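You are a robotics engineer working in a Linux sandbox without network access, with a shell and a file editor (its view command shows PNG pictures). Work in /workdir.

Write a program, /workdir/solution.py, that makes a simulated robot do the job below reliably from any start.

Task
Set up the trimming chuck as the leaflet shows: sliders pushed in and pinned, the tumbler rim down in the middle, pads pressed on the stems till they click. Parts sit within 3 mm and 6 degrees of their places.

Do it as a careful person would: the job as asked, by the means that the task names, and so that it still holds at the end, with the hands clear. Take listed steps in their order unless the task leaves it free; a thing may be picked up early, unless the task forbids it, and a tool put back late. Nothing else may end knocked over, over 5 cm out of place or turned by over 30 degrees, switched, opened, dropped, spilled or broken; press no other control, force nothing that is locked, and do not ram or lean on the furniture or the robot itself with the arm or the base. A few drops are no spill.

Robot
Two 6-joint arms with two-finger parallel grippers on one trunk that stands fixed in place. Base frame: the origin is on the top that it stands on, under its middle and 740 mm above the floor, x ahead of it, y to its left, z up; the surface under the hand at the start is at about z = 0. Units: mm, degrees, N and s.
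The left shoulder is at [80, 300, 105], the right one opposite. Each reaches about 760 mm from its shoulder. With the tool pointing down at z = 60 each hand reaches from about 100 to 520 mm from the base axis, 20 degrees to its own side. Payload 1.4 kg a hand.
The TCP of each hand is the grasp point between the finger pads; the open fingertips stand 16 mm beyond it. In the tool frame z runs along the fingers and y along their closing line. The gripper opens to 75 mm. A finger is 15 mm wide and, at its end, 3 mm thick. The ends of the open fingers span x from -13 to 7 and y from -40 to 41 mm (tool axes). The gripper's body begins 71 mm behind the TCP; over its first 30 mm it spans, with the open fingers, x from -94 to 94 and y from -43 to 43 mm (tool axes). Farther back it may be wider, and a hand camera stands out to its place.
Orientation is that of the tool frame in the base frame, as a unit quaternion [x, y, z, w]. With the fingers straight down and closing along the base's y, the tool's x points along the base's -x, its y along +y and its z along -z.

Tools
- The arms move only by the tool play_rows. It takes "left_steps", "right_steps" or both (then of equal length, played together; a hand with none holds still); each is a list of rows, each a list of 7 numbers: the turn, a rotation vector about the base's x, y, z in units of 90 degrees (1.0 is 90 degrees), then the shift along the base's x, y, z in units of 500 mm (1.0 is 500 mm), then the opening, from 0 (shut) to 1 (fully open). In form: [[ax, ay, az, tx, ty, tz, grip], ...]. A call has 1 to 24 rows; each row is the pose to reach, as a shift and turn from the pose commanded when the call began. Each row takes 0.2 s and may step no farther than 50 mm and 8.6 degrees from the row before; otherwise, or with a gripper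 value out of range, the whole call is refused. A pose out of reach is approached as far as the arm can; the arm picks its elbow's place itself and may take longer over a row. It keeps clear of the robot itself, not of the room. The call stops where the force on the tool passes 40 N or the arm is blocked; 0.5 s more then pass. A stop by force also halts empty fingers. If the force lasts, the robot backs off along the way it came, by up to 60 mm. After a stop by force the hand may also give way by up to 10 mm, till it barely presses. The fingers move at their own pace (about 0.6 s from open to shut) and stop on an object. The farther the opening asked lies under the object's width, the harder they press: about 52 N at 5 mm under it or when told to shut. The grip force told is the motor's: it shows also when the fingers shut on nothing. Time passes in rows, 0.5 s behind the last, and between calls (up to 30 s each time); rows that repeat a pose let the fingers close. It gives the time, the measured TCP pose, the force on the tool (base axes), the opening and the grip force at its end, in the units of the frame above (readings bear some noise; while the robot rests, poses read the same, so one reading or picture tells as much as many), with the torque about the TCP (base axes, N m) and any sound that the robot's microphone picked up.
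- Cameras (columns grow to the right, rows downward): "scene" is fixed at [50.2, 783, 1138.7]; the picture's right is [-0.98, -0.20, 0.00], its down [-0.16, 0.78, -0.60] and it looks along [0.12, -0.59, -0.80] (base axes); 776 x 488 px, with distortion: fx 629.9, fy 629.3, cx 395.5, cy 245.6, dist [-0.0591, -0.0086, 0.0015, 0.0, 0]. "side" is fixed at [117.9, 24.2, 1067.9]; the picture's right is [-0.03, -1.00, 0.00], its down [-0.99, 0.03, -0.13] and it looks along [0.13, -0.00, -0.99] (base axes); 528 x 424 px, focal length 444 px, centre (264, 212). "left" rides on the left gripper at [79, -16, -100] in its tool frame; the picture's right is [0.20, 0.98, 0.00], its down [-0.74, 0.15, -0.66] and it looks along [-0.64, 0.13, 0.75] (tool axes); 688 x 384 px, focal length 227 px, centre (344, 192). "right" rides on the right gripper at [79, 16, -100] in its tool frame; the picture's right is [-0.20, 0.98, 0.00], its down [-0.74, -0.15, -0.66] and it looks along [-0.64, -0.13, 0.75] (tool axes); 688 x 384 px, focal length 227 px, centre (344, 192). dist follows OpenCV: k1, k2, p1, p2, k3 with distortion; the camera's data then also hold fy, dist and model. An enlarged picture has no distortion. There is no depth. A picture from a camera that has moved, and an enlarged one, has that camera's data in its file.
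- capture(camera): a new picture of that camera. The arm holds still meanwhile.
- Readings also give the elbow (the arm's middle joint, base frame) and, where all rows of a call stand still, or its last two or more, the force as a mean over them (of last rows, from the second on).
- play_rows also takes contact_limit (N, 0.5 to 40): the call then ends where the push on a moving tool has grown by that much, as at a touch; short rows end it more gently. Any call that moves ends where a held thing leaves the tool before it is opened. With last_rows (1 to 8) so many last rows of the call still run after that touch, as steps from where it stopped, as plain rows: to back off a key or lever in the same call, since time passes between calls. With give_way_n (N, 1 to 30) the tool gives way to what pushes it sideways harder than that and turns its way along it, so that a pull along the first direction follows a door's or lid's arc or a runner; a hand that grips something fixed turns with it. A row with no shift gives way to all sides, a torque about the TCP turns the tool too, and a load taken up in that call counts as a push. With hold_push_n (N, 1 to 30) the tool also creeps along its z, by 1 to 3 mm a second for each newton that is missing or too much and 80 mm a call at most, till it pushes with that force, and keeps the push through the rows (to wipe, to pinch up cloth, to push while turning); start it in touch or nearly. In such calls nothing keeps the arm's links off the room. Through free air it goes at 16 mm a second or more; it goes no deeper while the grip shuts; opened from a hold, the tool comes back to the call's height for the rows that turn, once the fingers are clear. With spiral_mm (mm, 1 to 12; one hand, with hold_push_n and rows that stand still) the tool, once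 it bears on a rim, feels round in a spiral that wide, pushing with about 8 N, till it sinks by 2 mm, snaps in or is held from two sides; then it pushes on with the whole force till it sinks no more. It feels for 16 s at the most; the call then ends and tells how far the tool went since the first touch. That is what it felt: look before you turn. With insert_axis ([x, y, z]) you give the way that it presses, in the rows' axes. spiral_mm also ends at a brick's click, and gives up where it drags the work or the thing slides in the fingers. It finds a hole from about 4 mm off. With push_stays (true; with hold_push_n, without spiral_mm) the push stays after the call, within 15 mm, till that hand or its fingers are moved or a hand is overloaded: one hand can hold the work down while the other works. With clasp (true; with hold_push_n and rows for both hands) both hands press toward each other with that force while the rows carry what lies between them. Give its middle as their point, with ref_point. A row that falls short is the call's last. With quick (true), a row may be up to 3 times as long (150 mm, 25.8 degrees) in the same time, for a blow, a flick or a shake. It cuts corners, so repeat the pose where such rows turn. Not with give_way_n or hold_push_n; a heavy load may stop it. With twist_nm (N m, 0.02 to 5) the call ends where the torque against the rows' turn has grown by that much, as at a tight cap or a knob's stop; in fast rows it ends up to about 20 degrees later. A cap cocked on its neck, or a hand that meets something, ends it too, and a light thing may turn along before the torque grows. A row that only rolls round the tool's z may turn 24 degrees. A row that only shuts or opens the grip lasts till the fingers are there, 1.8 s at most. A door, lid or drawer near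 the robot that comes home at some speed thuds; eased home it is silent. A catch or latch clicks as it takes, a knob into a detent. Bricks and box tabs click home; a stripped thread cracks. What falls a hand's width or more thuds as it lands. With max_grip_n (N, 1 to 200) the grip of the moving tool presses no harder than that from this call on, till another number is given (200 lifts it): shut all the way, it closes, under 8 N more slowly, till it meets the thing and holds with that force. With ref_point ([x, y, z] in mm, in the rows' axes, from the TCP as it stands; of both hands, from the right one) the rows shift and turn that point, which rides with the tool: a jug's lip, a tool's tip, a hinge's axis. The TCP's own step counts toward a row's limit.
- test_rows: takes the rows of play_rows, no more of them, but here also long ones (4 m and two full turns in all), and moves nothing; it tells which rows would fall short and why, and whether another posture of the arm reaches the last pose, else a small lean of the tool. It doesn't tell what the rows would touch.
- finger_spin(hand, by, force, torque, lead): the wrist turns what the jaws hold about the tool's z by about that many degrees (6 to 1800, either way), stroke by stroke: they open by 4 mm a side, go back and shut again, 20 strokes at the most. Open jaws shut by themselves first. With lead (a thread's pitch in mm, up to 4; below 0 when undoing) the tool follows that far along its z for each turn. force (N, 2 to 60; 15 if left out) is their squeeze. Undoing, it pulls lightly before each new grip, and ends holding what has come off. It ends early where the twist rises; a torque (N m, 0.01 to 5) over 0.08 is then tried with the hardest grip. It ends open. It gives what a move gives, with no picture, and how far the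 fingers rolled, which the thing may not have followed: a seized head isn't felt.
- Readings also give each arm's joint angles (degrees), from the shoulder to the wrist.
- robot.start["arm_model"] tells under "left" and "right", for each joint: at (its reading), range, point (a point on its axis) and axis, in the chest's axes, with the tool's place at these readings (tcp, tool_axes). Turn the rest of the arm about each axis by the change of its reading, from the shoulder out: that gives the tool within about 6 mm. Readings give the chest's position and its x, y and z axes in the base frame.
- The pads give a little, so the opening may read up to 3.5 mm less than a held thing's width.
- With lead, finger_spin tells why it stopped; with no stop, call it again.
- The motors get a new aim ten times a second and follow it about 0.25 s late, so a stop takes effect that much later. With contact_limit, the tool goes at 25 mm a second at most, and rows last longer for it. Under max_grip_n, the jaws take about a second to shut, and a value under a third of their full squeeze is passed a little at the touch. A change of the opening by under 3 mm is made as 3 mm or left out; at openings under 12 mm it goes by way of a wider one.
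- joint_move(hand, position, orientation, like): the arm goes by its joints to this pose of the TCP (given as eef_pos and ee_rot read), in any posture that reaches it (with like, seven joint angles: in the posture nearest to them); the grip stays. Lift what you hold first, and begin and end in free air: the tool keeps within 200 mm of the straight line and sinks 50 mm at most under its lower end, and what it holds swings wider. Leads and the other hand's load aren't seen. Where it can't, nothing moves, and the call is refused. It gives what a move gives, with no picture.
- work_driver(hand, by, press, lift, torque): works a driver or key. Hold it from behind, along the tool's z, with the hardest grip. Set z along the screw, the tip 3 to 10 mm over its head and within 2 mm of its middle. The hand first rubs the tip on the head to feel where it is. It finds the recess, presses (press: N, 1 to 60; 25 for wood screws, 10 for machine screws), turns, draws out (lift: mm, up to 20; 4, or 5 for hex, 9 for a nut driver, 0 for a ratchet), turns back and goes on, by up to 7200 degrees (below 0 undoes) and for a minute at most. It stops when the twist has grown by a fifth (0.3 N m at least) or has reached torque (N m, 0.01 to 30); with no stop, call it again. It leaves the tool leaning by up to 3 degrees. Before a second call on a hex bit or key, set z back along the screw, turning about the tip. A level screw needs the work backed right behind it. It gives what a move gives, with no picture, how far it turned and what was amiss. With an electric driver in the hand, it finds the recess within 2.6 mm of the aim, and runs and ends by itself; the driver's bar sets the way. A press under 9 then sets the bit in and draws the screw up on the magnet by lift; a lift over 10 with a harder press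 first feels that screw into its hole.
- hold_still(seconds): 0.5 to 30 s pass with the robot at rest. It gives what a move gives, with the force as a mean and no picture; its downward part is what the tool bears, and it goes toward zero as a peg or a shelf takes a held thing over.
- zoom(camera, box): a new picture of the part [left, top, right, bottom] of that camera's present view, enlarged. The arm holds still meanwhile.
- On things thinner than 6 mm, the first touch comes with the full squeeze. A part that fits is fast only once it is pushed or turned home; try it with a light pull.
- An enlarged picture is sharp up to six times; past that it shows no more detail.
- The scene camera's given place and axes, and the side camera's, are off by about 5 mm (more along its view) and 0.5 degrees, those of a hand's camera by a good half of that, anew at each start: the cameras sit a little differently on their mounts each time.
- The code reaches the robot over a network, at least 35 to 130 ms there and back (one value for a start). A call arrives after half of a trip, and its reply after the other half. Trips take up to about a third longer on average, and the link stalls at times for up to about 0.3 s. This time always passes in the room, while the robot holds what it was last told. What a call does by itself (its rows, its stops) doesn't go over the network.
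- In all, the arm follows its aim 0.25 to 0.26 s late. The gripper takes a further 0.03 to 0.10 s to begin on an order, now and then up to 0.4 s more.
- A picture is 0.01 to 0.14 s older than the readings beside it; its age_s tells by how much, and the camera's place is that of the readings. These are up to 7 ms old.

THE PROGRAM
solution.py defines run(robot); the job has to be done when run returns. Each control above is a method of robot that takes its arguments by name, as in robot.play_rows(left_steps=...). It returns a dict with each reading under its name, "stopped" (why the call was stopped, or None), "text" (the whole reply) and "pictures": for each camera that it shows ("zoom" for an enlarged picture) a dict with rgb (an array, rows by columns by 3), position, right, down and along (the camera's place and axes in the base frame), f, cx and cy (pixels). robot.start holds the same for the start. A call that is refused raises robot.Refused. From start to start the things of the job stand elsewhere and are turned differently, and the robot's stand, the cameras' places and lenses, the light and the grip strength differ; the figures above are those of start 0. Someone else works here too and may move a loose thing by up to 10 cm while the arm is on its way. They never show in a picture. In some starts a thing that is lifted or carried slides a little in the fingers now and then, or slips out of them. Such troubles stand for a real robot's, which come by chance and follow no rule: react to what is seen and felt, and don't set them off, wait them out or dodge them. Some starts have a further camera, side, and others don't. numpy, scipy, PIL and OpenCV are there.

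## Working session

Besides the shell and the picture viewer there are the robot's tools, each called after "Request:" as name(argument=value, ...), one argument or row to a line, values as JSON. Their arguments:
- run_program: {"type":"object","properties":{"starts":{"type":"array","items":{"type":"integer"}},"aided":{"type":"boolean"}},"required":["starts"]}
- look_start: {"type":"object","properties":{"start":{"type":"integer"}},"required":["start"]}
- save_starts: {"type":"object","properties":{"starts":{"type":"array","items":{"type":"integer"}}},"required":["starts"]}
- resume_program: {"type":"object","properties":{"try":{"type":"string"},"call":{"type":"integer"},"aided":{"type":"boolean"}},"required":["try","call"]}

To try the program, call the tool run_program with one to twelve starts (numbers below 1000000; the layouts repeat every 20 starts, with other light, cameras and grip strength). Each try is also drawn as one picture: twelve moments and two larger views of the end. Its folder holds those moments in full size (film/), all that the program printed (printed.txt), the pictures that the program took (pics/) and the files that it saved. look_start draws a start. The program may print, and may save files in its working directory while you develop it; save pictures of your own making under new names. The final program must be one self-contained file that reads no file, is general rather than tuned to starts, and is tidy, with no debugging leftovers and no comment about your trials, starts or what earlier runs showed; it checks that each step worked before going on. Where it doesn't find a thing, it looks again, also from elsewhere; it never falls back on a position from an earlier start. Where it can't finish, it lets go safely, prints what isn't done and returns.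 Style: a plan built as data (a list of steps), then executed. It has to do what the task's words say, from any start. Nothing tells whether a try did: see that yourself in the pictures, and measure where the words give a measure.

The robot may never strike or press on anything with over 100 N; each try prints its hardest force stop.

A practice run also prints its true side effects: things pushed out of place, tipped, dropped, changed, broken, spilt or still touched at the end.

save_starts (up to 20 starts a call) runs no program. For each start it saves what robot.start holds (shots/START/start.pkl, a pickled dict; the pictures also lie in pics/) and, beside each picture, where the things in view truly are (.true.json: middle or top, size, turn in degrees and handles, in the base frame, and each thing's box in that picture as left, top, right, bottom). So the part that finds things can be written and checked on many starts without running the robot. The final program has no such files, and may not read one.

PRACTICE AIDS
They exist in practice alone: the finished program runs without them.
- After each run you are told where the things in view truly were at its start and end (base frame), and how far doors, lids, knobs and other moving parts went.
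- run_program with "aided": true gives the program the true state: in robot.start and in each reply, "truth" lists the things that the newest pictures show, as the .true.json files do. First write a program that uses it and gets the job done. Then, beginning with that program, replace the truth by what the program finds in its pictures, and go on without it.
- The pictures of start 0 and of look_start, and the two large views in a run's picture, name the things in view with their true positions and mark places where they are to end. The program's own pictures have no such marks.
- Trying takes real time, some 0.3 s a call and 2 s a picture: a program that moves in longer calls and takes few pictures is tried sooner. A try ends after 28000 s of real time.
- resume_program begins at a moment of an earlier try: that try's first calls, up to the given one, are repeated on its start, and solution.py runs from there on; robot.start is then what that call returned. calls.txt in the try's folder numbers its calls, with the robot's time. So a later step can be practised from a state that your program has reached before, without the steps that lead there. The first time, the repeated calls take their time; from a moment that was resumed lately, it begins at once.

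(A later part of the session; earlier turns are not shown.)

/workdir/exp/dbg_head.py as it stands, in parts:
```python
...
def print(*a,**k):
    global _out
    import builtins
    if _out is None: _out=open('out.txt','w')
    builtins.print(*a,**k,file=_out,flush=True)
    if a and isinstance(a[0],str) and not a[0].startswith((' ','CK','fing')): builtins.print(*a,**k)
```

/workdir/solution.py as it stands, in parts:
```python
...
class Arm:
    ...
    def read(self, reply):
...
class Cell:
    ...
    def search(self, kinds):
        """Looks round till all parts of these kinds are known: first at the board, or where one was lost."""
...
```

```bash
cd /workdir && sed -n 1520,1960p solution.py
```

```text
            views.append(self.close_up(arm, views[0], closely))
        guess = views[0].camera
        prior = np.linalg.inv(4 * arm.calibration.doubt(arm.q))
        for reaches in ([5, 3, 2], [12, 9, 6, 4, 3, 2]):
            fit = fit_edges(FIXTURE, HERE, views[:1], prior, reaches, guess[:3, 3])
            if fit.support > 0.68:
                break
        else:
            start = climb(functools.partial(shade_match, views[0], PLATE_SHADES), HERE, guess[:3, 3], 1.5, 5)
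            other = fit_edges(FIXTURE, start, views[:1], prior / 4, [6, 4, 3, 2], guess[:3, 3], HERE)
            fit = other if other.count > max(400, 1.2 * fit.count) else fit
        self.strays += fit.support < min(0.47, fit.count / 800)
        if fit.count > 80 and fit.support > 0.55:
            self.strays = 0
            if closely is not None:
                fit = fit_edges(FIXTURE, fit.at, views, prior, [4, 2.5], guess[:3, 3], HERE)
            camera = inverse(fit.at) @ guess
            arm.calibration.learn(arm.q, camera, fit.information)
            arm.trim = camera @ inverse(arm.calibration.camera(arm.q)[0])
            views = [self.placed(view, arm) for view in views]
        return views

    def check_bearings(self):
        if self.strays > 1:
            raise Impasse("the chuck plate doesn't show where it was")

    def hidden(self, part, camera):
        """The share of a part that other parts hide from a camera."""
        points = carry(part.at, part.kind.skin[::3])
        return np.any([other.kind.shape.hides(carry(inverse(other.at), points), carry(inverse(other.at), camera[:3, 3]), -0.5)
                       for other in self.parts if other is not part and not other.holder], 0).mean()

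    def vantage(self, point, distance, arms=None, avoid=(), watch=None):
        """An arm, and readings at which its camera sees the point from about this far below the tool.

        It keeps to other headings than the tool poses to avoid, and sees as much as it can of a part to watch."""
        options = []
        for arm, heading, lean in itertools.product(arms or self.arms, range(0, 360, 15), (-15, -5, 5, 15, 25, 35)):
            tool = hand_pose(point, heading, lean)
            for farther in (0, 25, 50):
                q = arm.joints(shifted(tool, -(distance + farther) * tool[:3, 2]))
                if q is not None and not any(apart(arm.tool(q), other)[1] < 40 for other in avoid):
                    cost = abs(q - arm.q).sum() + abs(q[5]) / 2 + abs(lean) / 12 + farther / 20 + 2 / slack(arm.side, q)
                    options.append((cost + 1.5 * arm.is_parked(), arm, q))
        obstacles, best = self.obstacles(), (math.inf, None, None)
        for cost, arm, q in sorted(options, key=lambda option: option[0])[:250]:
            if cost < best[0] and watch:
                camera = arm.tool(q) @ arm.calibration.mount
                face_on = abs(unit(camera[:3, 3] - point) @ watch.at[:3, 2])
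                askew = {PAD: 0.5 - face_on, STEM: face_on - 0.4 - watch.at[2, 2]}.get(watch.kind, 0)
                cost += 20 * (self.hidden(watch, camera) + max(0, askew))
            if cost < best[0] and obstacles.hand_room(arm, q, arm.grip) >= 8:
                best = (cost, arm, q)
        return best[1:]

    def meet_fixture(self, arm):
        """Finds the fixture with an arm's camera, and learns how the arm and the camera truly stand."""
        s = 1 if arm.side == "left" else -1
        for x, y, heading in FIRST_VIEWS:
            arm.follow([joints_for(arm.side, hand_pose((x, s * y, 155), -s * heading, 8))])
            view = self.picture(arm)
            fit = find_fixture(view.behind(view.hand))
            if fit.support > 0.62 and fit.count > 600:
                break
        else:
            raise Setback("the chuck plate was not found")
        camera = inverse(fit.at) @ arm.camera()
        yaw = about(Z, -math.degrees(math.atan2(fit.at[1, 0], fit.at[0, 0])))
        arm.calibration.restart(pose(yaw, -yaw @ fit.at[:3, 3] * [1, 1, 0]))
        arm.calibration.learn(arm.q, camera, fit.information)
        wides, fingers = [], []
        for point in (None, (-40, 70 * s, 28), (30, 10 * s, 28), (-70, -10 * s, 28)):
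            if point is not None:
                q = self.vantage(point, 115, [arm], [view.camera @ inverse(arm.calibration.mount) for view in wides])[1]
                if q is None:
                    continue
                self.swing(arm, q, 1)
            wide, close = self.look(arm, carry(arm.tool(), box((7,), (-52, 52), (-25, 25))))
            wides.append(wide)
            fingers.append(close.behind())
            fingers[-1].camera = camera_mount(arm.side)
            fit = find_fingers(fingers)
            arm.calibration.mount = inverse(fit.at) @ camera_mount(arm.side)
            arm.calibration.solve()
        if fit.support < 0.5:
            raise Setback(f"the {arm.side} camera doesn't show its fingers")
        arm.cast = plate_colour(wides)
        for view in wides:
            view.cast = arm.cast
        return wides

    def get_bearings(self):
        """Calibrates both arms on the fixture, and finds the leaflet."""
        for arm in self.arms:
            arm.rebase(4)
            arm.follow([PARKED[arm.side]], 0)
        wides = []
        for arm in self.arms:
            wides += self.meet_fixture(arm)
            if arm is self.arms[0]:
                self.park(arm)
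        self.leaflet = find_leaflet([view.behind(view.hand) for view in wides]).at
        for view in wides[1:4] + wides[5:]:
            self.notice(view)
            self.unseen = self.unseen[~self.covered(view, 330)]

    # ------------------------------------------------------------ keeping track of the parts

    def notice(self, view, *studied):
        """Brings the loose parts up to date with a wide picture."""
        for kind in KINDS:
            if kind.tint is None:
                continue
            verdicts = {part: self.verdict(part, view) for part in self.loose(kind) if part not in studied}
            doubted = [part for part, verdict in verdicts.items() if verdict != "fine"]
            for pixel in patches(kind, self.screened(view, *doubted)):
                known = next((part for part in doubted if covers(kind, part.at, view, pixel)), None)
                self.identify(kind, view, pixel, known, 3)
                doubted = [part for part in doubted if part is not known]
            for part in doubted:
                if verdicts[part] == "gone":
                    self.forget(part)
            surplus = len(self.of_kind(kind)) - len(kind.seats)
            if surplus > 0:
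                weakest = sorted(self.loose(kind), key=lambda part: part.merit + (part in studied))[:surplus]
                self.parts = [part for part in self.parts if part not in weakest or part.merit > 0.65]

    def verdict(self, part, view):
        """What a view says of a loose part: that it is fine, gone, or worth a new fit."""
        distance = distance_to(view, part.middle())
        if distance > 380 or not view.inside(view.project(part.middle()), 8):
            return "fine"
        agreement, share = colour_agreement(part.kind, part.at, self.screened(view, part))
        if share < 0.6:
            return "fine"
        news = all(angle(part.middle() - view.camera[:3, 3], part.middle() - old.camera[:3, 3]) > 20
                   or distance < 0.8 * distance_to(old, part.middle()) for old in part.views)
        unsure = part.merit < 0.75 or not is_upright(part.at)
        return "gone" if agreement < 0.2 else "unsure" if agreement < 0.5 or (unsure and news) else "fine"

    def identify(self, kind, view, pixel, known, tries):
        """Fits a part to a patch of its colour, along with its earlier views where it hasn't moved since."""
        views = [view]
        guesses = guesses_for(kind, self.screened(view, known), pixel, tries)
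        at, score = best_fit(kind, guesses + [known.at] if known else guesses, [self.screened(view, known)])
        if known and known.views:
            both = views + sorted(known.views, key=lambda old: distance_to(old, known.middle()) / old.f ** 0.5)[:2]
            joint_at, joint_score = best_fit(kind, [at, known.at, *guesses], [self.screened(v, known) for v in both])
            if joint_score > score - 0.17:
                at, score, views = joint_at, joint_score, both
        if known:
            if score > min(0.45, known.merit):
                self.refitted(known, at, score, views)
        elif score > 0.45 and all(offset(kind, at, part.place())[0] > kind.painted.radius for part in self.of_kind(kind)):
            self.parts.append(Part(kind, at, score, views))

    def refitted(self, part, at, score, views):
        """Takes a new fit of a part. A pad looks alike both ways up but for its hole, so all that was seen of that counts."""
        if part.kind is PAD:
            facing = part.facing * (at[:3, 2] @ part.at[:3, 2]) / 2 + hole_side(at, self.screened(views[0], part))
            part.facing, at = abs(facing), at if facing >= 0 else at @ pose(about(X, 180), 20 * Z)
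        if part.kind is STEM and at[2, 2] < 0.5:
            at = shifted(at, np.clip(-height_over_ground(STEM, at), 0, 2.5) * Z)
        part.at, part.merit, part.views = at, score, views

    def forget(self, part):
        """Gives a part up as lost; the search for it will begin where it last was."""
        self.unseen, self.last_loss = SEARCH_GRID, part.middle()
        self.parts.remove(part)

    def spot_stems(self, arm, wide):
        """Looks closely at whatever may be a stem in a wide picture, and once more from another side."""
        known = list(self.parts)
        for pixel in patches(STEM, self.screened(wide))[:4]:
            place = wide.at_height(pixel, 24)
            close = self.close_up(arm, wide, place + box((-36, 36), (-36, 36), (0,)))
            self.identify(STEM, close, close.project(place), None, 6)
        for part in [part for part in self.of_kind(STEM) if part not in known]:
            arm, q = self.vantage(part.middle(), 80, avoid=[wide.hand[1]], watch=part)
            part.merit = 0
            if arm and self.missing([STEM]):
                self.travel(arm, q)
                close = self.close_look(arm, part)[1]
                self.identify(STEM, close, close.project(part.middle()), part, 6)
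            if part.merit < 0.53 or len(part.views) < 2:
                self.parts.remove(part)

    def missing(self, kinds):
        return [kind for kind in kinds if sum(part.merit >= 0.5 for part in self.of_kind(kind)) < len(kind.seats)]

    def search(self, kinds):
        """Looks round till all parts of these kinds are known: first at the board, or where one was lost."""
        while self.missing(kinds) and len(self.unseen):
            beyond = (np.maximum(abs(self.unseen[:, :2]) - BOARD_HALF, 0) if self.last_loss is None
                      else (self.unseen - self.last_loss)[:, :2])
            weights = np.exp(-np.linalg.norm(beyond, axis=1) / 70)
            spacing = np.linalg.norm(self.unseen[:, None] - self.unseen, axis=2)
            best = (np.exp(-(spacing / 90) ** 2) @ weights).argmax()
            point = self.unseen[best]
            self.unseen = self.unseen[spacing[best] > 30]
            arm, q = self.vantage(point, 125)
            if arm:
                self.travel(arm, q)
                wide = self.look(arm)[0]
                self.notice(wide)
                if self.missing([STEM]):
                    self.spot_stems(arm, wide)
                self.unseen = self.unseen[~self.covered(wide, 250 if self.missing([STEM]) else 330)]

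    def covered(self, view, distance):
        """Which of the places yet to be searched a view shows from near enough."""
        return self.screened(view).shows(self.unseen, 14) & (np.linalg.norm(self.unseen - view.camera[:3, 3], axis=1) < distance)

    def close_look(self, arm, part):
        return self.look(arm, part.middle() + box(*[np.array([-1, 1]) * (0.6 * part.kind.shape.radius + 8)] * 3))

    def study(self, arm, part):
        """Looks closely at a part that lies before the hand; tells whether it is there, and forgets it if not.

        It counts as seated once it has been pressed home and is seen to be there."""
        kind = part.kind
        wide, close = self.close_look(arm, part)
        at, score = best_fit(kind, [part.at], [self.screened(close, part)])
        if score > 0.74 and (is_upright(at) or kind is STEM and at[2, 2] > 0.99):
            self.refitted(part, at, score, [close])
        else:
            part.merit = min(part.merit, 0.4)
            for view in (close, wide):
                pixel = next((p for p in patches(kind, self.screened(view, part)) if covers(kind, part.at, view, p)),
                             None if kind.tint else view.project(part.middle()))
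                if pixel is not None and part.merit < 0.7:
                    self.identify(kind, view, pixel, part, 7)
            if part.merit < min(0.7, score - 0.1):
                self.refitted(part, at, score, [close])
        seat = seat_entered(kind, part.at)
        home = (kind, seat) in self.pressed and not differ(kind, part.at, kind.seats[seat], 2.2, 4.5)
        part.seat = seat if home else None
        if part.merit <= 0.5:
            self.forget(part)
        self.notice(wide, part)
        return part in self.parts


# ---------------------------------------------------------------- choosing a grasp

STANDOFF, LIFT, APPROACH_GAP, RELEASE_GAP = 48.0, 30.0, 15.0, 9.0
PLATE_SPOTS = [[(-76, 0)]]
BOARD_SPOTS = [[(-95, 150), (-95, 215), (-25, 185), (45, 185), (-95, 275)],
               [(-95, -150), (-95, -215), (-25, -250), (45, -250), (-95, -275)]]


def drawn_back(tool, mm):
    return shifted(tool, -mm * tool[:3, 2])


def motion(kind, at, goal):
    """The motion that takes a part from one pose to another, with no needless turn of a round part about its axis."""
    if not kind.round:
        return goal @ inverse(at)
    rotation = onto(at[:3, 2], goal[:3, 2])
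    return pose(rotation, goal[:3, 3] - rotation @ at[:3, 3])


def strain(arm, tools, opening):
    """How awkward each of these poses is for an arm; endless where it can't take it or the hand would meet the ground."""
    q = arm.calibration.joints(tools)
    spare = slack(arm.side, q)
    able = (spare > 3) & (tools[:, 2, 2] < -0.3)
    corners = hand_shape(round(opening)).corners @ tools[able, :3, :3].transpose(0, 2, 1) + tools[able, None, :3, 3]
    able[able] = (corners[..., 2] > ground_under(corners) + 1).all(1)
    cost = 5 / np.maximum(spare, 1) + 3 * (1 + tools[:, 2, 2]) + abs(q[:, 4:]) @ (1 / 2, 1 / 3) + 4 * np.maximum(0, -q[:, 2] - 0.6)
    for mishap in arm.mishaps:
        alike = (tools[:, :3, :3] * mishap[:3, :3]).sum((1, 2)) > 2.8
        cost += np.exp(-np.linalg.norm(tools[:, :3, 3] - mishap[:3, 3], axis=1) / 40) * (1.5 + 2.5 * alike)
    return np.where(able, cost, math.inf)


def tightness(arm, tools, width, gap, obstacles, leeway=0.0):
    """How cramped the hand is at worst: open by a gap in each pose, and shut in the first; endless where it doesn't fit."""
    room = 6.0
    for tool, opening in [(tool, width + gap) for tool in tools] + [(tools[0], width)]:
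        q = arm.calibration.joints(tool)
        room = obstacles.hand_room(arm, q, opening, enough=room) if slack(arm.side, q) > 2 - leeway else -math.inf
        if room < -leeway:
            return math.inf
    return 5 / (max(room, 0) + 1)


class Choice:
    """Tool poses to choose from, each with what it costs; their room is checked only when it matters."""

    def __init__(self, costs, check):
        self.costs, self.check = costs, check
        self.bound = costs.min(initial=math.inf)

    def best(self):
        """The least cost, and the number of the pose that has it."""
        best = (math.inf, -1)
        for k in np.argsort(self.costs)[:60]:
            if self.costs[k] + 1 < best[0]:
                best = min(best, (self.costs[k] + self.check(k), k))
        return best


class Goal:
    """Where a part is to be put: it comes down on the landing, is then moved to at, and rests as settled once let go."""

    def __init__(self, at, rise, depth=0.0, seat=None, landing=None, settled=None, cost=0.0):
        self.at, self.rise, self.depth, self.seat, self.cost = at, rise, depth, seat, cost
        self.landing = at if landing is None else landing
        self.settled = at if settled is None else settled

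    def way(self):
        """Some shifts from the goal that lie on the way to it."""
        slide = (self.landing - self.at)[:3, 3]
        return [0 * Z, slide + self.rise * Z, slide + self.rise / 2 * Z] + [slide, slide / 2] * bool(slide.any())


def seat_goal(kind, seat):
    at = kind.seats[seat]
    return Goal(at, kind.rise, kind.depth, seat, shifted(at, kind.slide * at[:3, 0]))


def resting(kind, rotation, spot):
    """The pose in which a part, turned so, touches the ground with its middle over a spot."""
    place = np.r_[spot, 0] - rotation @ kind.shape.middle
    place[2] = ground_under(np.array(spot)) - (kind.shape.corners @ rotation[2]).min()
    return pose(rotation, place)


def rough_holds(part):
    """Holds from all sides that fit a part as it lies, whether or not it is any use so."""
    kind, holds = part.kind, []
    points = carry(part.at, kind.skin)
    reach = (kind.shape.corners - kind.shape.middle).max(0) * (Z if kind.round else X)
    for share, heading, lean, across in itertools.product((0, -0.5, 0.5), range(0, 360, 15), (0, 20, -20, 35), (2, -2, 5.5)):
        tool = hand_pose(carry(part.at, kind.shape.middle + share * reach), heading, lean) @ pose(None, (-across, 0, -12.5))
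        local = carry(inverse(tool), points)
        held = local[(local[:, 2] < FINGERTIP) & (local[:, 0] < 7) & (local[:, 0] > local[:, 2] - 20)]
        if len(held) and local[:, 2].min() > -55:
            left, right = (held[held[:, 1] * s > (held[:, 1] * s).max() - 0.7].mean(0) for s in (1, -1))
            width, skew = left[1] - right[1], angle(left - right, Y)
            if 4 < width < FULL_OPENING - 12 and skew < 40:
                tool = inverse(part.at) @ shifted(tool, tool[:3, 1] * (left + right)[1] / 2)
                holds.append(Hold(tool, width, skew / 6 + abs(across - 2) / 2 + 2 * abs(share) + abs(lean) / 20, askew=True))
    return holds


class Grasp:
    def __init__(self, cost, arm, part, hold, tool, goal):
        self.cost, self.arm, self.part, self.hold, self.tool, self.goal = cost, arm, part, hold, tool, goal


class Planner:
    """Finds ways to move one part among the others, by the holds of its kind or else roughly."""

    def __init__(self, cell, part, roughly=False):
        self.arms, self.part, self.kind = cell.arms, part, part.kind
        self.holds, self.spins = (rough_holds(part), HERE[None]) if roughly else (part.kind.holds, part.kind.spins)
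        self.obstacles = cell.obstacles(part)
        self.others = [other for other in cell.parts if other is not part]

    def free(self, goals):
        """The goals that no loose part blocks."""
        def blocks(other, goal):
            if other.seat is not None or np.linalg.norm(other.middle() - goal.at[:3, 3]) > 160:
                return False
            points = np.vstack([carry(goal.at, self.kind.skin) + shift for shift in goal.way()])
            return other.kind.shape.gap(carry(inverse(other.at), points)).min() < 1.5

        return [goal for goal in goals if not any(blocks(other, goal) for other in self.others)]

    def ways_to_take(self, arm, hold, at):
        tools = at @ self.spins @ hold.tool

        def check(k):
            way = [drawn_back(tools[k], mm) for mm in (0, 12, 28, STANDOFF)] + [shifted(tools[k], LIFT * Z)]
            return tightness(arm, way, hold.width, APPROACH_GAP, self.obstacles)

        return tools, Choice(strain(arm, tools, hold.width + APPROACH_GAP), check)

    def ways_to_put(self, arm, hold, goals):
        tools = (np.reshape([goal.at for goal in goals], (-1, 1, 4, 4)) @ (self.spins @ hold.tool)).reshape(-1, 4, 4)
        goals = np.repeat(goals, len(self.spins))
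        lowest = tools.copy()
        lowest[:, 2, 3] += [2.5 * bool(self.part.holder and not goal.depth) for goal in goals]

        def check(k):
            way = [shifted(lowest[k], shift) for shift in goals[k].way()] + [drawn_back(lowest[k], mm) for mm in (15, 35)]
            return tightness(arm, way, hold.width, RELEASE_GAP, self.obstacles, 1.2 * bool(self.part.holder))

        costs = [math.inf if hold.askew and goal.depth else goal.cost for goal in goals]
        return tools, goals, Choice(costs + strain(arm, lowest, hold.width + RELEASE_GAP), check)

    def puts(self, goals):
        """For each arm and hold that may serve, the ways to put the part at one of these goals."""
        goals = self.free(goals)
        puts = [(arm, hold, *self.ways_to_put(arm, hold, goals)[1:]) for arm in self.arms for hold in self.holds]
        return [put for put in puts if put[-1].bound < math.inf]

    def grasp(self, at, puts):
        """The handiest way to take the part from a pose so that the same hold serves to put it down, or None."""
        options = [(arm, hold, goals, put, *self.ways_to_take(arm, hold, at)) for arm, hold, goals, put in puts]
        bounds = [hold.cost + put.bound + take.bound for _, hold, _, put, _, take in options]
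        least, best = math.inf, None
        for k in np.argsort(bounds):
            arm, hold, goals, put, tools, take = options[k]
            if bounds[k] + 2 < least and take.best[0] < math.inf and hold.cost + take.best[0] + put.best[0] < least:
                least = hold.cost + take.best[0] + put.best[0]
                best = Grasp(least, arm, self.part, hold, tools[take.best[1]], goals[put.best[1]])
        return best

    def straight_to(self, goals):
        return self.grasp(self.part.at, self.puts(goals))

    def is_cornered(self):
        return self.straight_to(self.stopovers(PLATE_SPOTS + BOARD_SPOTS)) is None

    def by_stopovers(self, goals):
        """A grasp that takes the part to a place from which it gets to one of the goals in one move, or in two; or None."""
        puts = self.puts(goals)
        for _ in range(2):
            stopovers, onward = self.stopovers(PLATE_SPOTS + BOARD_SPOTS), {}
            for goal in stopovers:
                key = (goal.settled[:3, 2 * self.kind.round:].round(2) + 0).tobytes()
                if key not in onward:
                    onward[key] = self.grasp(goal.settled, puts)
                goal.cost += onward[key].cost / 2 if onward[key] else math.inf
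            puts = self.puts([goal for goal in stopovers if goal.cost < math.inf])
            grasp = self.grasp(self.part.at, puts)
            if grasp:
                return grasp
        return None

    def stopovers(self, areas, rests=None):
        """Places to put the part for a while: its rack, and the freest spot of each area, the nearer to upright the better."""
        kind = self.kind
        middles = np.array([other.middle()[:2] for other in self.others] + [(1000, 0)])
        goals = [Goal(at, LIFT, RACK_DEPTH) for at in kind.racked]
        for spots in areas:
```

```bash
cd /workdir && sed -n 1960,2390p solution.py
```

```text
        for spots in areas:
            spot = max(spots, key=lambda spot: min(np.linalg.norm(middles - spot, axis=1).min(), 110))
            for rest in rests or [rest for rest in kind.rests[::1 if kind.round else 2] if rest[2, 2] > -0.6]:
                axis = rest[:, 2]
                rights_itself, topples = axis[2] > 0.7 and not kind.racked, -0.6 < axis[2] < -0.3
                settled = resting(kind, onto(axis, Z if rights_itself else axis * [1, 1, not topples]) @ rest, spot)
                if rests or rights_itself or axis[2] < 0.2:
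                    goals.append(Goal(resting(kind, rest, spot), LIFT, settled=settled, cost=angle(axis, Z) / 20))
        return goals

    def level_places(self):
        """Free places for the part, tipped just as it is now."""
        return self.stopovers(BOARD_SPOTS + PLATE_SPOTS, [about(Z, yaw) @ self.part.place()[:3, :3] for yaw in range(0, 360, 30)])


def assign(planners, goals):
    """The handiest grasp out of the best way to share some parts out among these goals, or None."""
    grasps = {(planner, goal): planner.straight_to([goal]) for planner in planners for goal in goals}
    count = min(len(planners), len(goals))
    sharings = [[grasps[pair] for pair in zip(some, order)] for some in itertools.combinations(planners, count)
                for order in itertools.permutations(goals, count)]
    best = min(sharings, key=lambda sharing: sum(grasp.cost if grasp else 25 for grasp in sharing))
    return min(filter(None, best), key=lambda grasp: grasp.cost, default=None)


# ---------------------------------------------------------------- taking parts and setting them down

PINCH = np.array([0, 0, 9.0])
SLIDES = np.array([[moved(HERE, np.array([0, pitch, 0, x, 0, z]), PINCH) for z in np.arange(-4.5, 14, 1.5) for x in range(-8, 9)]
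                   for pitch in np.radians((0, -2, 2, -5, 5, *range(8, 37, 4), *range(-8, -37, -4)))])
MISSES = np.array([(0, 0, 0), (0, 0, 0), (1.2, 0, 0), (-0.6, 1, 0), (-0.6, -1, 0)])


def pinched(kind, hold, seen):
    """A part's pose in the tool frame once the fingers have centred and squared it."""
    meant = inverse(hold.tool)
    change = motion(kind, meant, seen)
    step = np.r_[turn_vector(change) * Y, (carry(change, PINCH) - PINCH) * [1, 0, 1]]
    return moved(meant, step, PINCH)


def fit_in_hand(kind, tool, in_hand, view):
    """Fits a held part. It may have slid in the fingers, but the farther it would have, the better that has to show."""
    expected, pivot, radius = tool @ in_hand, carry(tool, PINCH), kind.shape.radius + 16
    fit = refit(kind, expected, [view], belief((0.3, 2, 0.3), (1, 0.25, 0.7), tool[:3, :3]), 2, pivot)
    if fit.support > 0.78:
        return fit
    small, groups = view.around(carry(expected, kind.shape.middle), radius, int(7 * radius)), tool @ SLIDES @ in_hand
    slid = [refit(kind, at, [view], belief((0.5, 3, 0.5), (1.5, 0.4, 1.5), tool[:3, :3]), 2, pivot)
            for at in best_outlines(kind, small, groups[:5]) + best_outlines(kind, small, groups[5:])[:8]]
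    trust = [1, *np.interp([np.dot(offset(kind, expected, other.at), (1, 0.3)) for other in slid], (1.5, 4), (0.86, 0.74))]
    return max(zip([fit, *slid], trust), key=lambda pair: pair[0].support * pair[0].count ** 0.3 * pair[1])[0]


class Fitter(Cell):
    """The cell's handiwork."""

    def __init__(self, robot):
        super().__init__(robot)
        self.oriented = self.reviewed = self.upset = False

    def free_seats(self, kind):
        return [seat_goal(kind, seat) for seat in range(len(kind.seats)) if not self.seated(kind, seat)]

    def next_grasp(self, kind):
        """The best next move for a kind: a part to its seat or a stage nearer to it, or something else out of the way.

        What lies on the plate goes first, before more is built up round it."""
        self.search(KINDS)
        for part in self.loose(kind):
            if part.merit < 0.7 and (kind.tint or not is_upright(part.at)) or kind is PAD and part.facing < 0.3 and part.at[2, 2] < 0.5:
                self.revisit(part)
        if not self.loose(kind) and self.free_seats(kind):
            self.unseen = SEARCH_GRID
            self.search([kind])
        parts, goals = self.loose(kind), self.free_seats(kind)
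        if not parts:
            raise Impasse(f"a {kind.name} is nowhere to be seen")
        parts = [part for part in parts if ground_under(part.middle()) == PLATE_TOP] or parts
        for part in parts:
            seat = seat_entered(kind, part.at)
            if seat is not None:
                parts, goals = [part], [seat_goal(kind, seat)]
                break
        planners = [Planner(self, part) for part in parts]
        grasps = itertools.chain([assign(planners, goals)], (planner.by_stopovers(goals) for planner in planners),
                                 (self.aside(planner.part) for planner in planners if planner.is_cornered()),
                                 map(self.aside, self.in_the_way(parts, goals)))
        grasp = next(filter(None, grasps), None)
        if grasp is None:
            for part in parts:
                self.forget(part)
            for arm in self.arms:
                arm.caution = max(arm.caution - 6, -12)
            raise Setback(f"no hand can bring a {kind.name} to its place")
        return grasp

    def aside(self, part):
        """A grasp that takes a part to a free place, or None."""
        for roughly in (False, True):
            planner = Planner(self, part, roughly)
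            goals = planner.level_places() if roughly else planner.stopovers(BOARD_SPOTS)
            grasp = planner.straight_to([goal for goal in goals if offset(part.kind, goal.at, part.at)[0] > 40])
            if grasp:
                return grasp
        return None

    def in_the_way(self, parts, goals):
        """The loose parts that lie near these parts or goals, the nearest first."""
        def distance(other):
            places = [goal.landing[:3, 3] for goal in goals] + [part.middle() for part in parts if part is not other]
            return np.linalg.norm((places - other.middle())[:, :2], axis=1).min()

        return [other for other in sorted((part for kind in KINDS for part in self.loose(kind)), key=distance)
                if distance(other) < 100 and all(differ(other.kind, other.at, hole, 4, 8) for hole in other.kind.racked)]

    def take(self, grasp):
        """Closes a hand on a part. Gives False, with nothing touched, where a close look calls for a new plan."""
        arm, part, kind, hold, tool = grasp.arm, grasp.part, grasp.part.kind, grasp.hold, grasp.tool
        arm.grip = min(FULL_OPENING, hold.width + APPROACH_GAP)
        self.travel(arm, arm.calibration.joints(drawn_back(tool, STANDOFF)))
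        for lowered in (False, True):
            planned = part.at
            there = self.study(arm, part) and part.seat is None and not differ(kind, planned, part.at, 8, 10)
            tool = motion(kind, planned, part.at) @ tool
            way = [drawn_back(tool, 0.5), drawn_back(tool, 15)]
            if not there or tightness(arm, way, hold.width, APPROACH_GAP - 2, self.obstacles(part), 0.8) == math.inf:
                if lowered:
                    arm.back_off(-STANDOFF * arm.tool()[:3, 2])
                arm.mishaps += [grasp.tool] * (part not in self.parts)
                return False
            if not lowered:
                arm.glide(drawn_back(tool, 24), rest=0)
                arm.sag = 0.5 * (arm.meant - arm.q)
                arm.glide(tool, 4)
        self.check_bearings()
        if np.linalg.norm(carry(arm.tool(), PINCH) - carry(tool, PINCH)) > 1.8:
            arm.settle(tool, carry(tool, PINCH), 1.2)
        in_hand = pinched(kind, hold, inverse(arm.tool()) @ part.at)
        self.reviewed = False
        arm.set_grip(0, max_grip_n=kind.squeeze)
        if not (-13 if hold.askew else -5) < arm.opening - hold.width < 3 + kind.taper:
            part.views = []
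            arm.set_grip(hold.width + APPROACH_GAP)
            raise Setback(f"the fingers didn't close on the {kind.name}")
        arm.load, part.holder, part.in_hand = part, arm, in_hand
        part.width, part.askew, part.clicked, part.slipped = hold.width, hold.askew, False, False
        return True

    def regard(self, arm, *points):
        """Looks at the held part, and at some points beside it, to learn just how it sits in the fingers."""
        part, kind = arm.load, arm.load.kind
        if not arm.still_holds():
            raise Setback(f"the {kind.name} has slipped out")
        wide, close = self.look(arm, np.vstack([part.corners(), *points]))
        fit = fit_in_hand(kind, arm.tool(), part.in_hand, self.screened(close, part))
        if fit.support > 0.45 and not part.askew:
            part.in_hand = inverse(arm.tool()) @ fit.at
        self.notice(wide)

    def tool_for(self, arm, at):
        """The tool's pose at which its load has this pose."""
        return motion(arm.load.kind, arm.load.place(), at) @ arm.tool()

    def bring(self, arm, goals):
        """Carries the load to a little above one of the goals, and gives that goal; None where it gets to none."""
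        part = arm.load
        for _ in range(4):
            planner, hold = Planner(self, part), Hold(inverse(part.in_hand), part.width, 0, part.askew)
            tools, aims, choice = planner.ways_to_put(arm, hold, planner.free(goals))
            if choice.best[0] == math.inf:
                return None
            tool, goal = tools[choice.best[1]], aims[choice.best[1]]
            self.travel(arm, arm.calibration.joints(shifted(tool, goal.way()[1])))
            self.regard(arm)
            distance, degrees = apart(tool, self.tool_for(arm, goal.at))
            if distance < 3 and degrees < 4 and planner.free([goal]):
                return goal
        return None

    def set_down(self, arm, goal):
        """Lowers the load from above a goal till it rests there."""
        arm.glide(self.tool_for(arm, shifted(goal.at, 10 * Z)), 5, 0)
        arm.sag = 0.5 * (arm.meant - arm.q)
        arm.glide(self.tool_for(arm, goal.at), 2)
        arm.press(self.tool_for(arm, goal.at), arm.load.in_hand[:3, 3], -1.5 * Z)
        arm.relax()

    def insert(self, arm, goal):
        """Lowers the load from above a goal into its mouth, and on to the landing."""
        part, kind = arm.load, arm.load.kind
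        for miss in MISSES:
            landing = shifted(goal.landing, miss)
            above, mouth = shifted(landing, (goal.depth + 7) * Z), shifted(landing, (goal.depth + 2.5) * Z)
            if part.place()[2, 3] > above[2, 3] + 20:
                arm.glide(self.tool_for(arm, shifted(above, 8 * Z)), 7, 0)
            arm.approach(self.tool_for(arm, above), above[:3, 3], 0.8)
            self.regard(arm, mouth[:3, 3] - 6 * Z)
            self.check_bearings()
            arm.settle(self.tool_for(arm, mouth), mouth[:3, 3], 0.7)
            tool = self.tool_for(arm, landing)
            arm.glide(tool, max(1.8, goal.depth / 10))
            if arm.press(tool, part.in_hand[:3, 3], -min(kind.pushes[0], 5) * Z) < goal.depth - 2.5:
                return
            arm.relax()
            arm.back_off(8 * Z, 3, 0)
        self.give_up(kind, goal)

    def drive(self, arm, goal):
        """Pushes the load, which is on its way into a seat, home.

        One that stays well short is taken out again, unless it snaps on: that would pull out what it sits on."""
        part, kind = arm.load, arm.load.kind
        way_out = kind.way_out(goal.seat)
        along, bearing = -unit(way_out), -2.5 * Z * bool(kind.slide)
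        for push in kind.pushes:
            tool = shifted(arm.tool(), along * (along @ (goal.at - part.place())[:3, 3]))
            if kind.slide:
                arm.relax()
                arm.follow(arm.line(tool, 3), lead=arm.lead_for(bearing, part.middle_in_hand(), arm.q))
            arm.press(tool, PINCH, push * along, bearing)
            if part.clicked or not kind.clicks:
                self.pressed.add((kind, goal.seat))
            elif push < kind.pushes[-1]:
                continue
            arm.relax()
            self.regard(arm)
            short = along @ (goal.at - part.place())[:3, 3]
            if short < (1.4 if push < kind.pushes[-1] else 3.5) or kind.clicks and (part.clicked or short < kind.depth - 3):
                return
        self.pull(arm, way_out * (1 + 2 / np.linalg.norm(way_out)) - (part.place() - goal.at)[:3, 3], 3)
        self.give_up(kind, goal)

    def pull(self, arm, shift, step):
        """Draws the load away from what it touches. One that is caught is let go there, lest it drag the chuck along."""
        part, start = arm.load, arm.tool()
        arm.back_off(shift, step, 0)
        if apart(arm.tool(), arm.tool(arm.meant))[0] > 8:
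            arm.glide(start, step)
            arm.relax()
            self.let_go(arm, Goal(part.place(), LIFT))
            raise Setback(f"the {part.kind.name} was caught")

    def give_up(self, kind, goal):
        """Ends a try to put a part in. Where a pin won't go, its slider is to be pushed in anew."""
        if kind is PIN and goal.seat is not None and self.seated(SLIDER, goal.seat):
            self.pressed.discard((SLIDER, goal.seat))
            self.seated(SLIDER, goal.seat).seat = None
        raise Setback(f"the {kind.name} didn't go in")

    def let_go(self, arm, goal):
        """Opens the hand, draws it back, and looks where the part has come to rest."""
        part = arm.load
        part.at = part.place() if goal.depth else goal.settled
        arm.load, part.holder, part.views = None, None, []
        arm.set_grip(part.width + RELEASE_GAP)
        arm.back_off(-35 * arm.tool()[:3, 2])
        if self.hidden(part, arm.camera()) > self.hidden(part, shifted(part.at, 200 * Z)) + 0.3:
            self.revisit(part)
        else:
            self.study(arm, part)

    def put(self, arm, *choices):
        """Puts the load at a goal out of the first choice that it can get to, else down anywhere."""
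        part = arm.load
        seat = seat_entered(part.kind, part.place())
        if seat is not None:
            goal = seat_goal(part.kind, seat)
        else:
            if self.obstacles().hand_room(arm, arm.q, part.width, part.skin_in_hand()) < 8:
                self.pull(arm, LIFT * Z, 6)
            planner = Planner(self, part)
            choices += (planner.stopovers(PLATE_SPOTS + BOARD_SPOTS), planner.level_places())[part.askew:]
            goal = next(filter(None, (self.bring(arm, goals) for goals in choices)), None)
            if goal is None:
                raise Setback(f"there is no place for the {part.kind.name}")
            (self.insert if goal.depth else self.set_down)(arm, goal)
        if goal.seat is not None:
            self.drive(arm, goal)
        self.let_go(arm, goal)

    def recover(self):
        """After a setback: finds out whether a hand has lost its part, gets empty hands clear, and looks again."""
        for arm in self.arms:
            if arm.is_parked() or not self.oriented:
                continue
            arm.mishaps.append(arm.tool())
            if arm.load:
                arm.set_grip(0)
                if arm.still_holds():
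                    continue
                print(f"The {arm.load.kind.name} has slipped out of the {arm.side} hand.")
                self.forget(arm.load)
                arm.load = None
            arm.set_grip(max(arm.grip, arm.opening + RELEASE_GAP))
            if self.obstacles().hand_room(arm, arm.q, arm.opening) < 12:
                arm.back_off(-35 * arm.tool()[:3, 2])
            self.notice(self.look(arm)[0])

    # ------------------------------------------------------------ the steps of the job

    def take_stock(self):
        """Finds the chuck and all parts."""
        if not self.oriented:
            self.get_bearings()
            self.oriented = True
        self.search(KINDS)
        self.wary = False

    def mount(self, kind):
        """Brings one more part of a kind to its seat, or the work a move nearer to that."""
        for arm in self.arms:
            if arm.load:
                again = arm.load.kind is kind and sum(apart(arm.tool(), old)[0] < 70 for old in arm.mishaps) < 3
                return self.put(arm, self.free_seats(kind) if again else [])
        grasp = self.next_grasp(kind)
        if self.take(grasp):
            self.put(grasp.arm, [grasp.goal], self.free_seats(kind) if grasp.part.kind is kind else [])

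    def review(self):
        """Looks the whole chuck over from two sides, and once more at any part that doesn't show as it should."""
        views = []
        for _ in range(2):
            arm, q = self.vantage(np.array([0, 0, 70.0]), 95, avoid=[view.hand[1] for view in views])
            if arm is None:
                raise Setback("there is no view of the chuck")
            self.travel(arm, q)
            views.append(self.look(arm, np.vstack([part.corners() for part in self.parts if part.seat is not None]))[1])
        for part in [part for part in self.parts if part.seat is not None]:
            kind, home = part.kind, part.kind.seats[part.seat]
            fit = refit(kind, part.at, [self.screened(view, part) for view in views], belief(1, 1), 2)
            bears_pad = kind is STEM and self.seated(PAD, part.seat)
            if not bears_pad and (fit.support < 0.6 or differ(kind, fit.at, home, 2.2, 4.5)):
                self.revisit(part)
        self.reviewed = True

    def revisit(self, part):
        """Studies a part from where it shows best."""
        arm, q = self.vantage(part.middle(), 80, watch=part)
        if arm is None:
            raise Setback(f"there is no view of a {part.kind.name}")
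        self.travel(arm, q)
        self.study(arm, part)

    def empty_hands(self):
        """Puts what a hand still holds in a free place."""
        for arm in self.arms:
            if arm.load:
                self.put(arm)

    def release(self):
        """Lowers what a hand still holds till it is about to touch something, and lets it go there."""
        for arm in self.arms:
            if arm.load:
                part, obstacles = arm.load, self.obstacles()
                down = arm.line(shifted(arm.tool(), -200 * Z), 3, whole=False)
                arm.follow(list(itertools.takewhile(lambda q: obstacles.hand_room(arm, q, part.width, part.skin_in_hand()) > 0, down)))
                self.let_go(arm, Goal(part.place(), LIFT))

    def withdraw(self):
        """Takes the hands clear of the work."""
        for arm in self.arms:
            arm.grip = FULL_OPENING if arm.is_parked() else arm.grip
            self.park(arm)


# ---------------------------------------------------------------- the plan

class Step:
    """A piece of the job: what it is called, how to work at it, and how to tell that it is done."""

    def __init__(self, name, work, is_done, goes=20):
        self.name, self.work, self.is_done, self.goes = name, work, is_done, goes


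LEAFLET_ORDER = [(SLIDER, "push slider {} in"), (PIN, "pin slider {}"), (STEM, "set stem {} in its slider"),
                 (TUMBLER, "set the tumbler rim down in the middle"), (PAD, "press pad {} on till it clicks")]


def mounted(kind, count, cell):
    return len(kind.seats) - len(cell.free_seats(kind)) >= count


def make_plan():
    return [
        Step("find the chuck and the parts", Fitter.take_stock, lambda cell: not cell.wary, goes=3),
        *(Step(words.format(count), functools.partial(Fitter.mount, kind=kind), functools.partial(mounted, kind, count))
          for kind, words in LEAFLET_ORDER for count in range(1, len(kind.seats) + 1)),
        Step("check the chuck", Fitter.review, lambda cell: cell.reviewed, goes=4),
    ]


def hands_empty(cell):
    return not any(arm.load for arm in cell.arms)


def make_ending():
    """Steps that are all tried, however far the job has got."""
    return [
        Step("put down what is held", Fitter.empty_hands, hands_empty, goes=2),
        Step("let go", Fitter.release, hands_empty, goes=2),
        Step("take the hands clear", Fitter.withdraw, lambda cell: all(arm.is_parked() for arm in cell.arms), goes=4),
    ]


def execute(cell, plan):
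    """Works at the first step that isn't done, till all are done or one has used up its goes."""
    while True:
        step = next((step for step in plan if not step.is_done(cell)), None)
        if step is None or step.goes == 0:
            return
        step.goes -= 1
        try:
            if cell.upset:
                cell.recover()
                cell.upset = False
            step.work(cell)
        except Exception as trouble:
            print(f"Trouble with '{step.name}': {trouble}")
            cell.upset = True
            if isinstance(trouble, Impasse):
                step.goes = min(step.goes, 1)


def run(robot):
    cell, plan, ending = Fitter(robot), make_plan(), make_ending()
    execute(cell, plan)
    for step in ending:
        execute(cell, [step])
    undone = [step.name for step in plan + ending if not step.is_done(cell)]
    print("Not done: " + "; ".join(undone) if undone else "The chuck is set up.")
```

```bash
cd /workdir && python - <<'E'
import ast,re,collections
s=open('solution.py').read()
t=ast.parse(s)
names=collections.Counter(re.findall(r'[A-Za-z_][A-Za-z_0-9]*',s))
defs=set()
for n in ast.walk(t):
    if isinstance(n,(ast.FunctionDef,ast.ClassDef)): defs.add(n.name)
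    if isinstance(n,ast.Name) and isinstance(n.ctx,ast.Store): defs.add(n.id)
    if isinstance(n,ast.Attribute) and isinstance(n.ctx,ast.Store): defs.add(n.attr)
    if isinstance(n,ast.arg): defs.add(n.arg)
    if isinstance(n,ast.alias): defs.add((n.asname or n.name).split('.')[-1])
print([d for d in defs if names[d]<2])
print(max(len(l) for l in s.splitlines()), sum(len(l)>130 for l in s.splitlines()))
print([l for l in s.splitlines() if re.search(r'\b(start ?\d|run \d|trial|debug|DBG|open\(|truth|pickle)',l)])
E
python -m pyflakes solution.py 2>&1 | head; nproc; free -g; cat resume.txt; grep -c DBG src/*.py
```

```text
['run']
136 3
[]
python3.13: No module named pyflakes
2
               total        used        free      shared  buff/cache   available
Mem:               3           0           2           0           0           3
Swap:              0           0           0
runs/041_start6/ck_86.pkl 86
src/a_geo.py:0
src/b_fit.py:0
src/c_shapes.py:0
src/c_xparts.py:0
src/d_cal.py:0
src/e_find.py:0
src/f_arm.py:2
src/g_room.py:0
src/h_cell.py:8
src/i_plan.py:0
src/j_work.py:11
src/k_main.py:3
```

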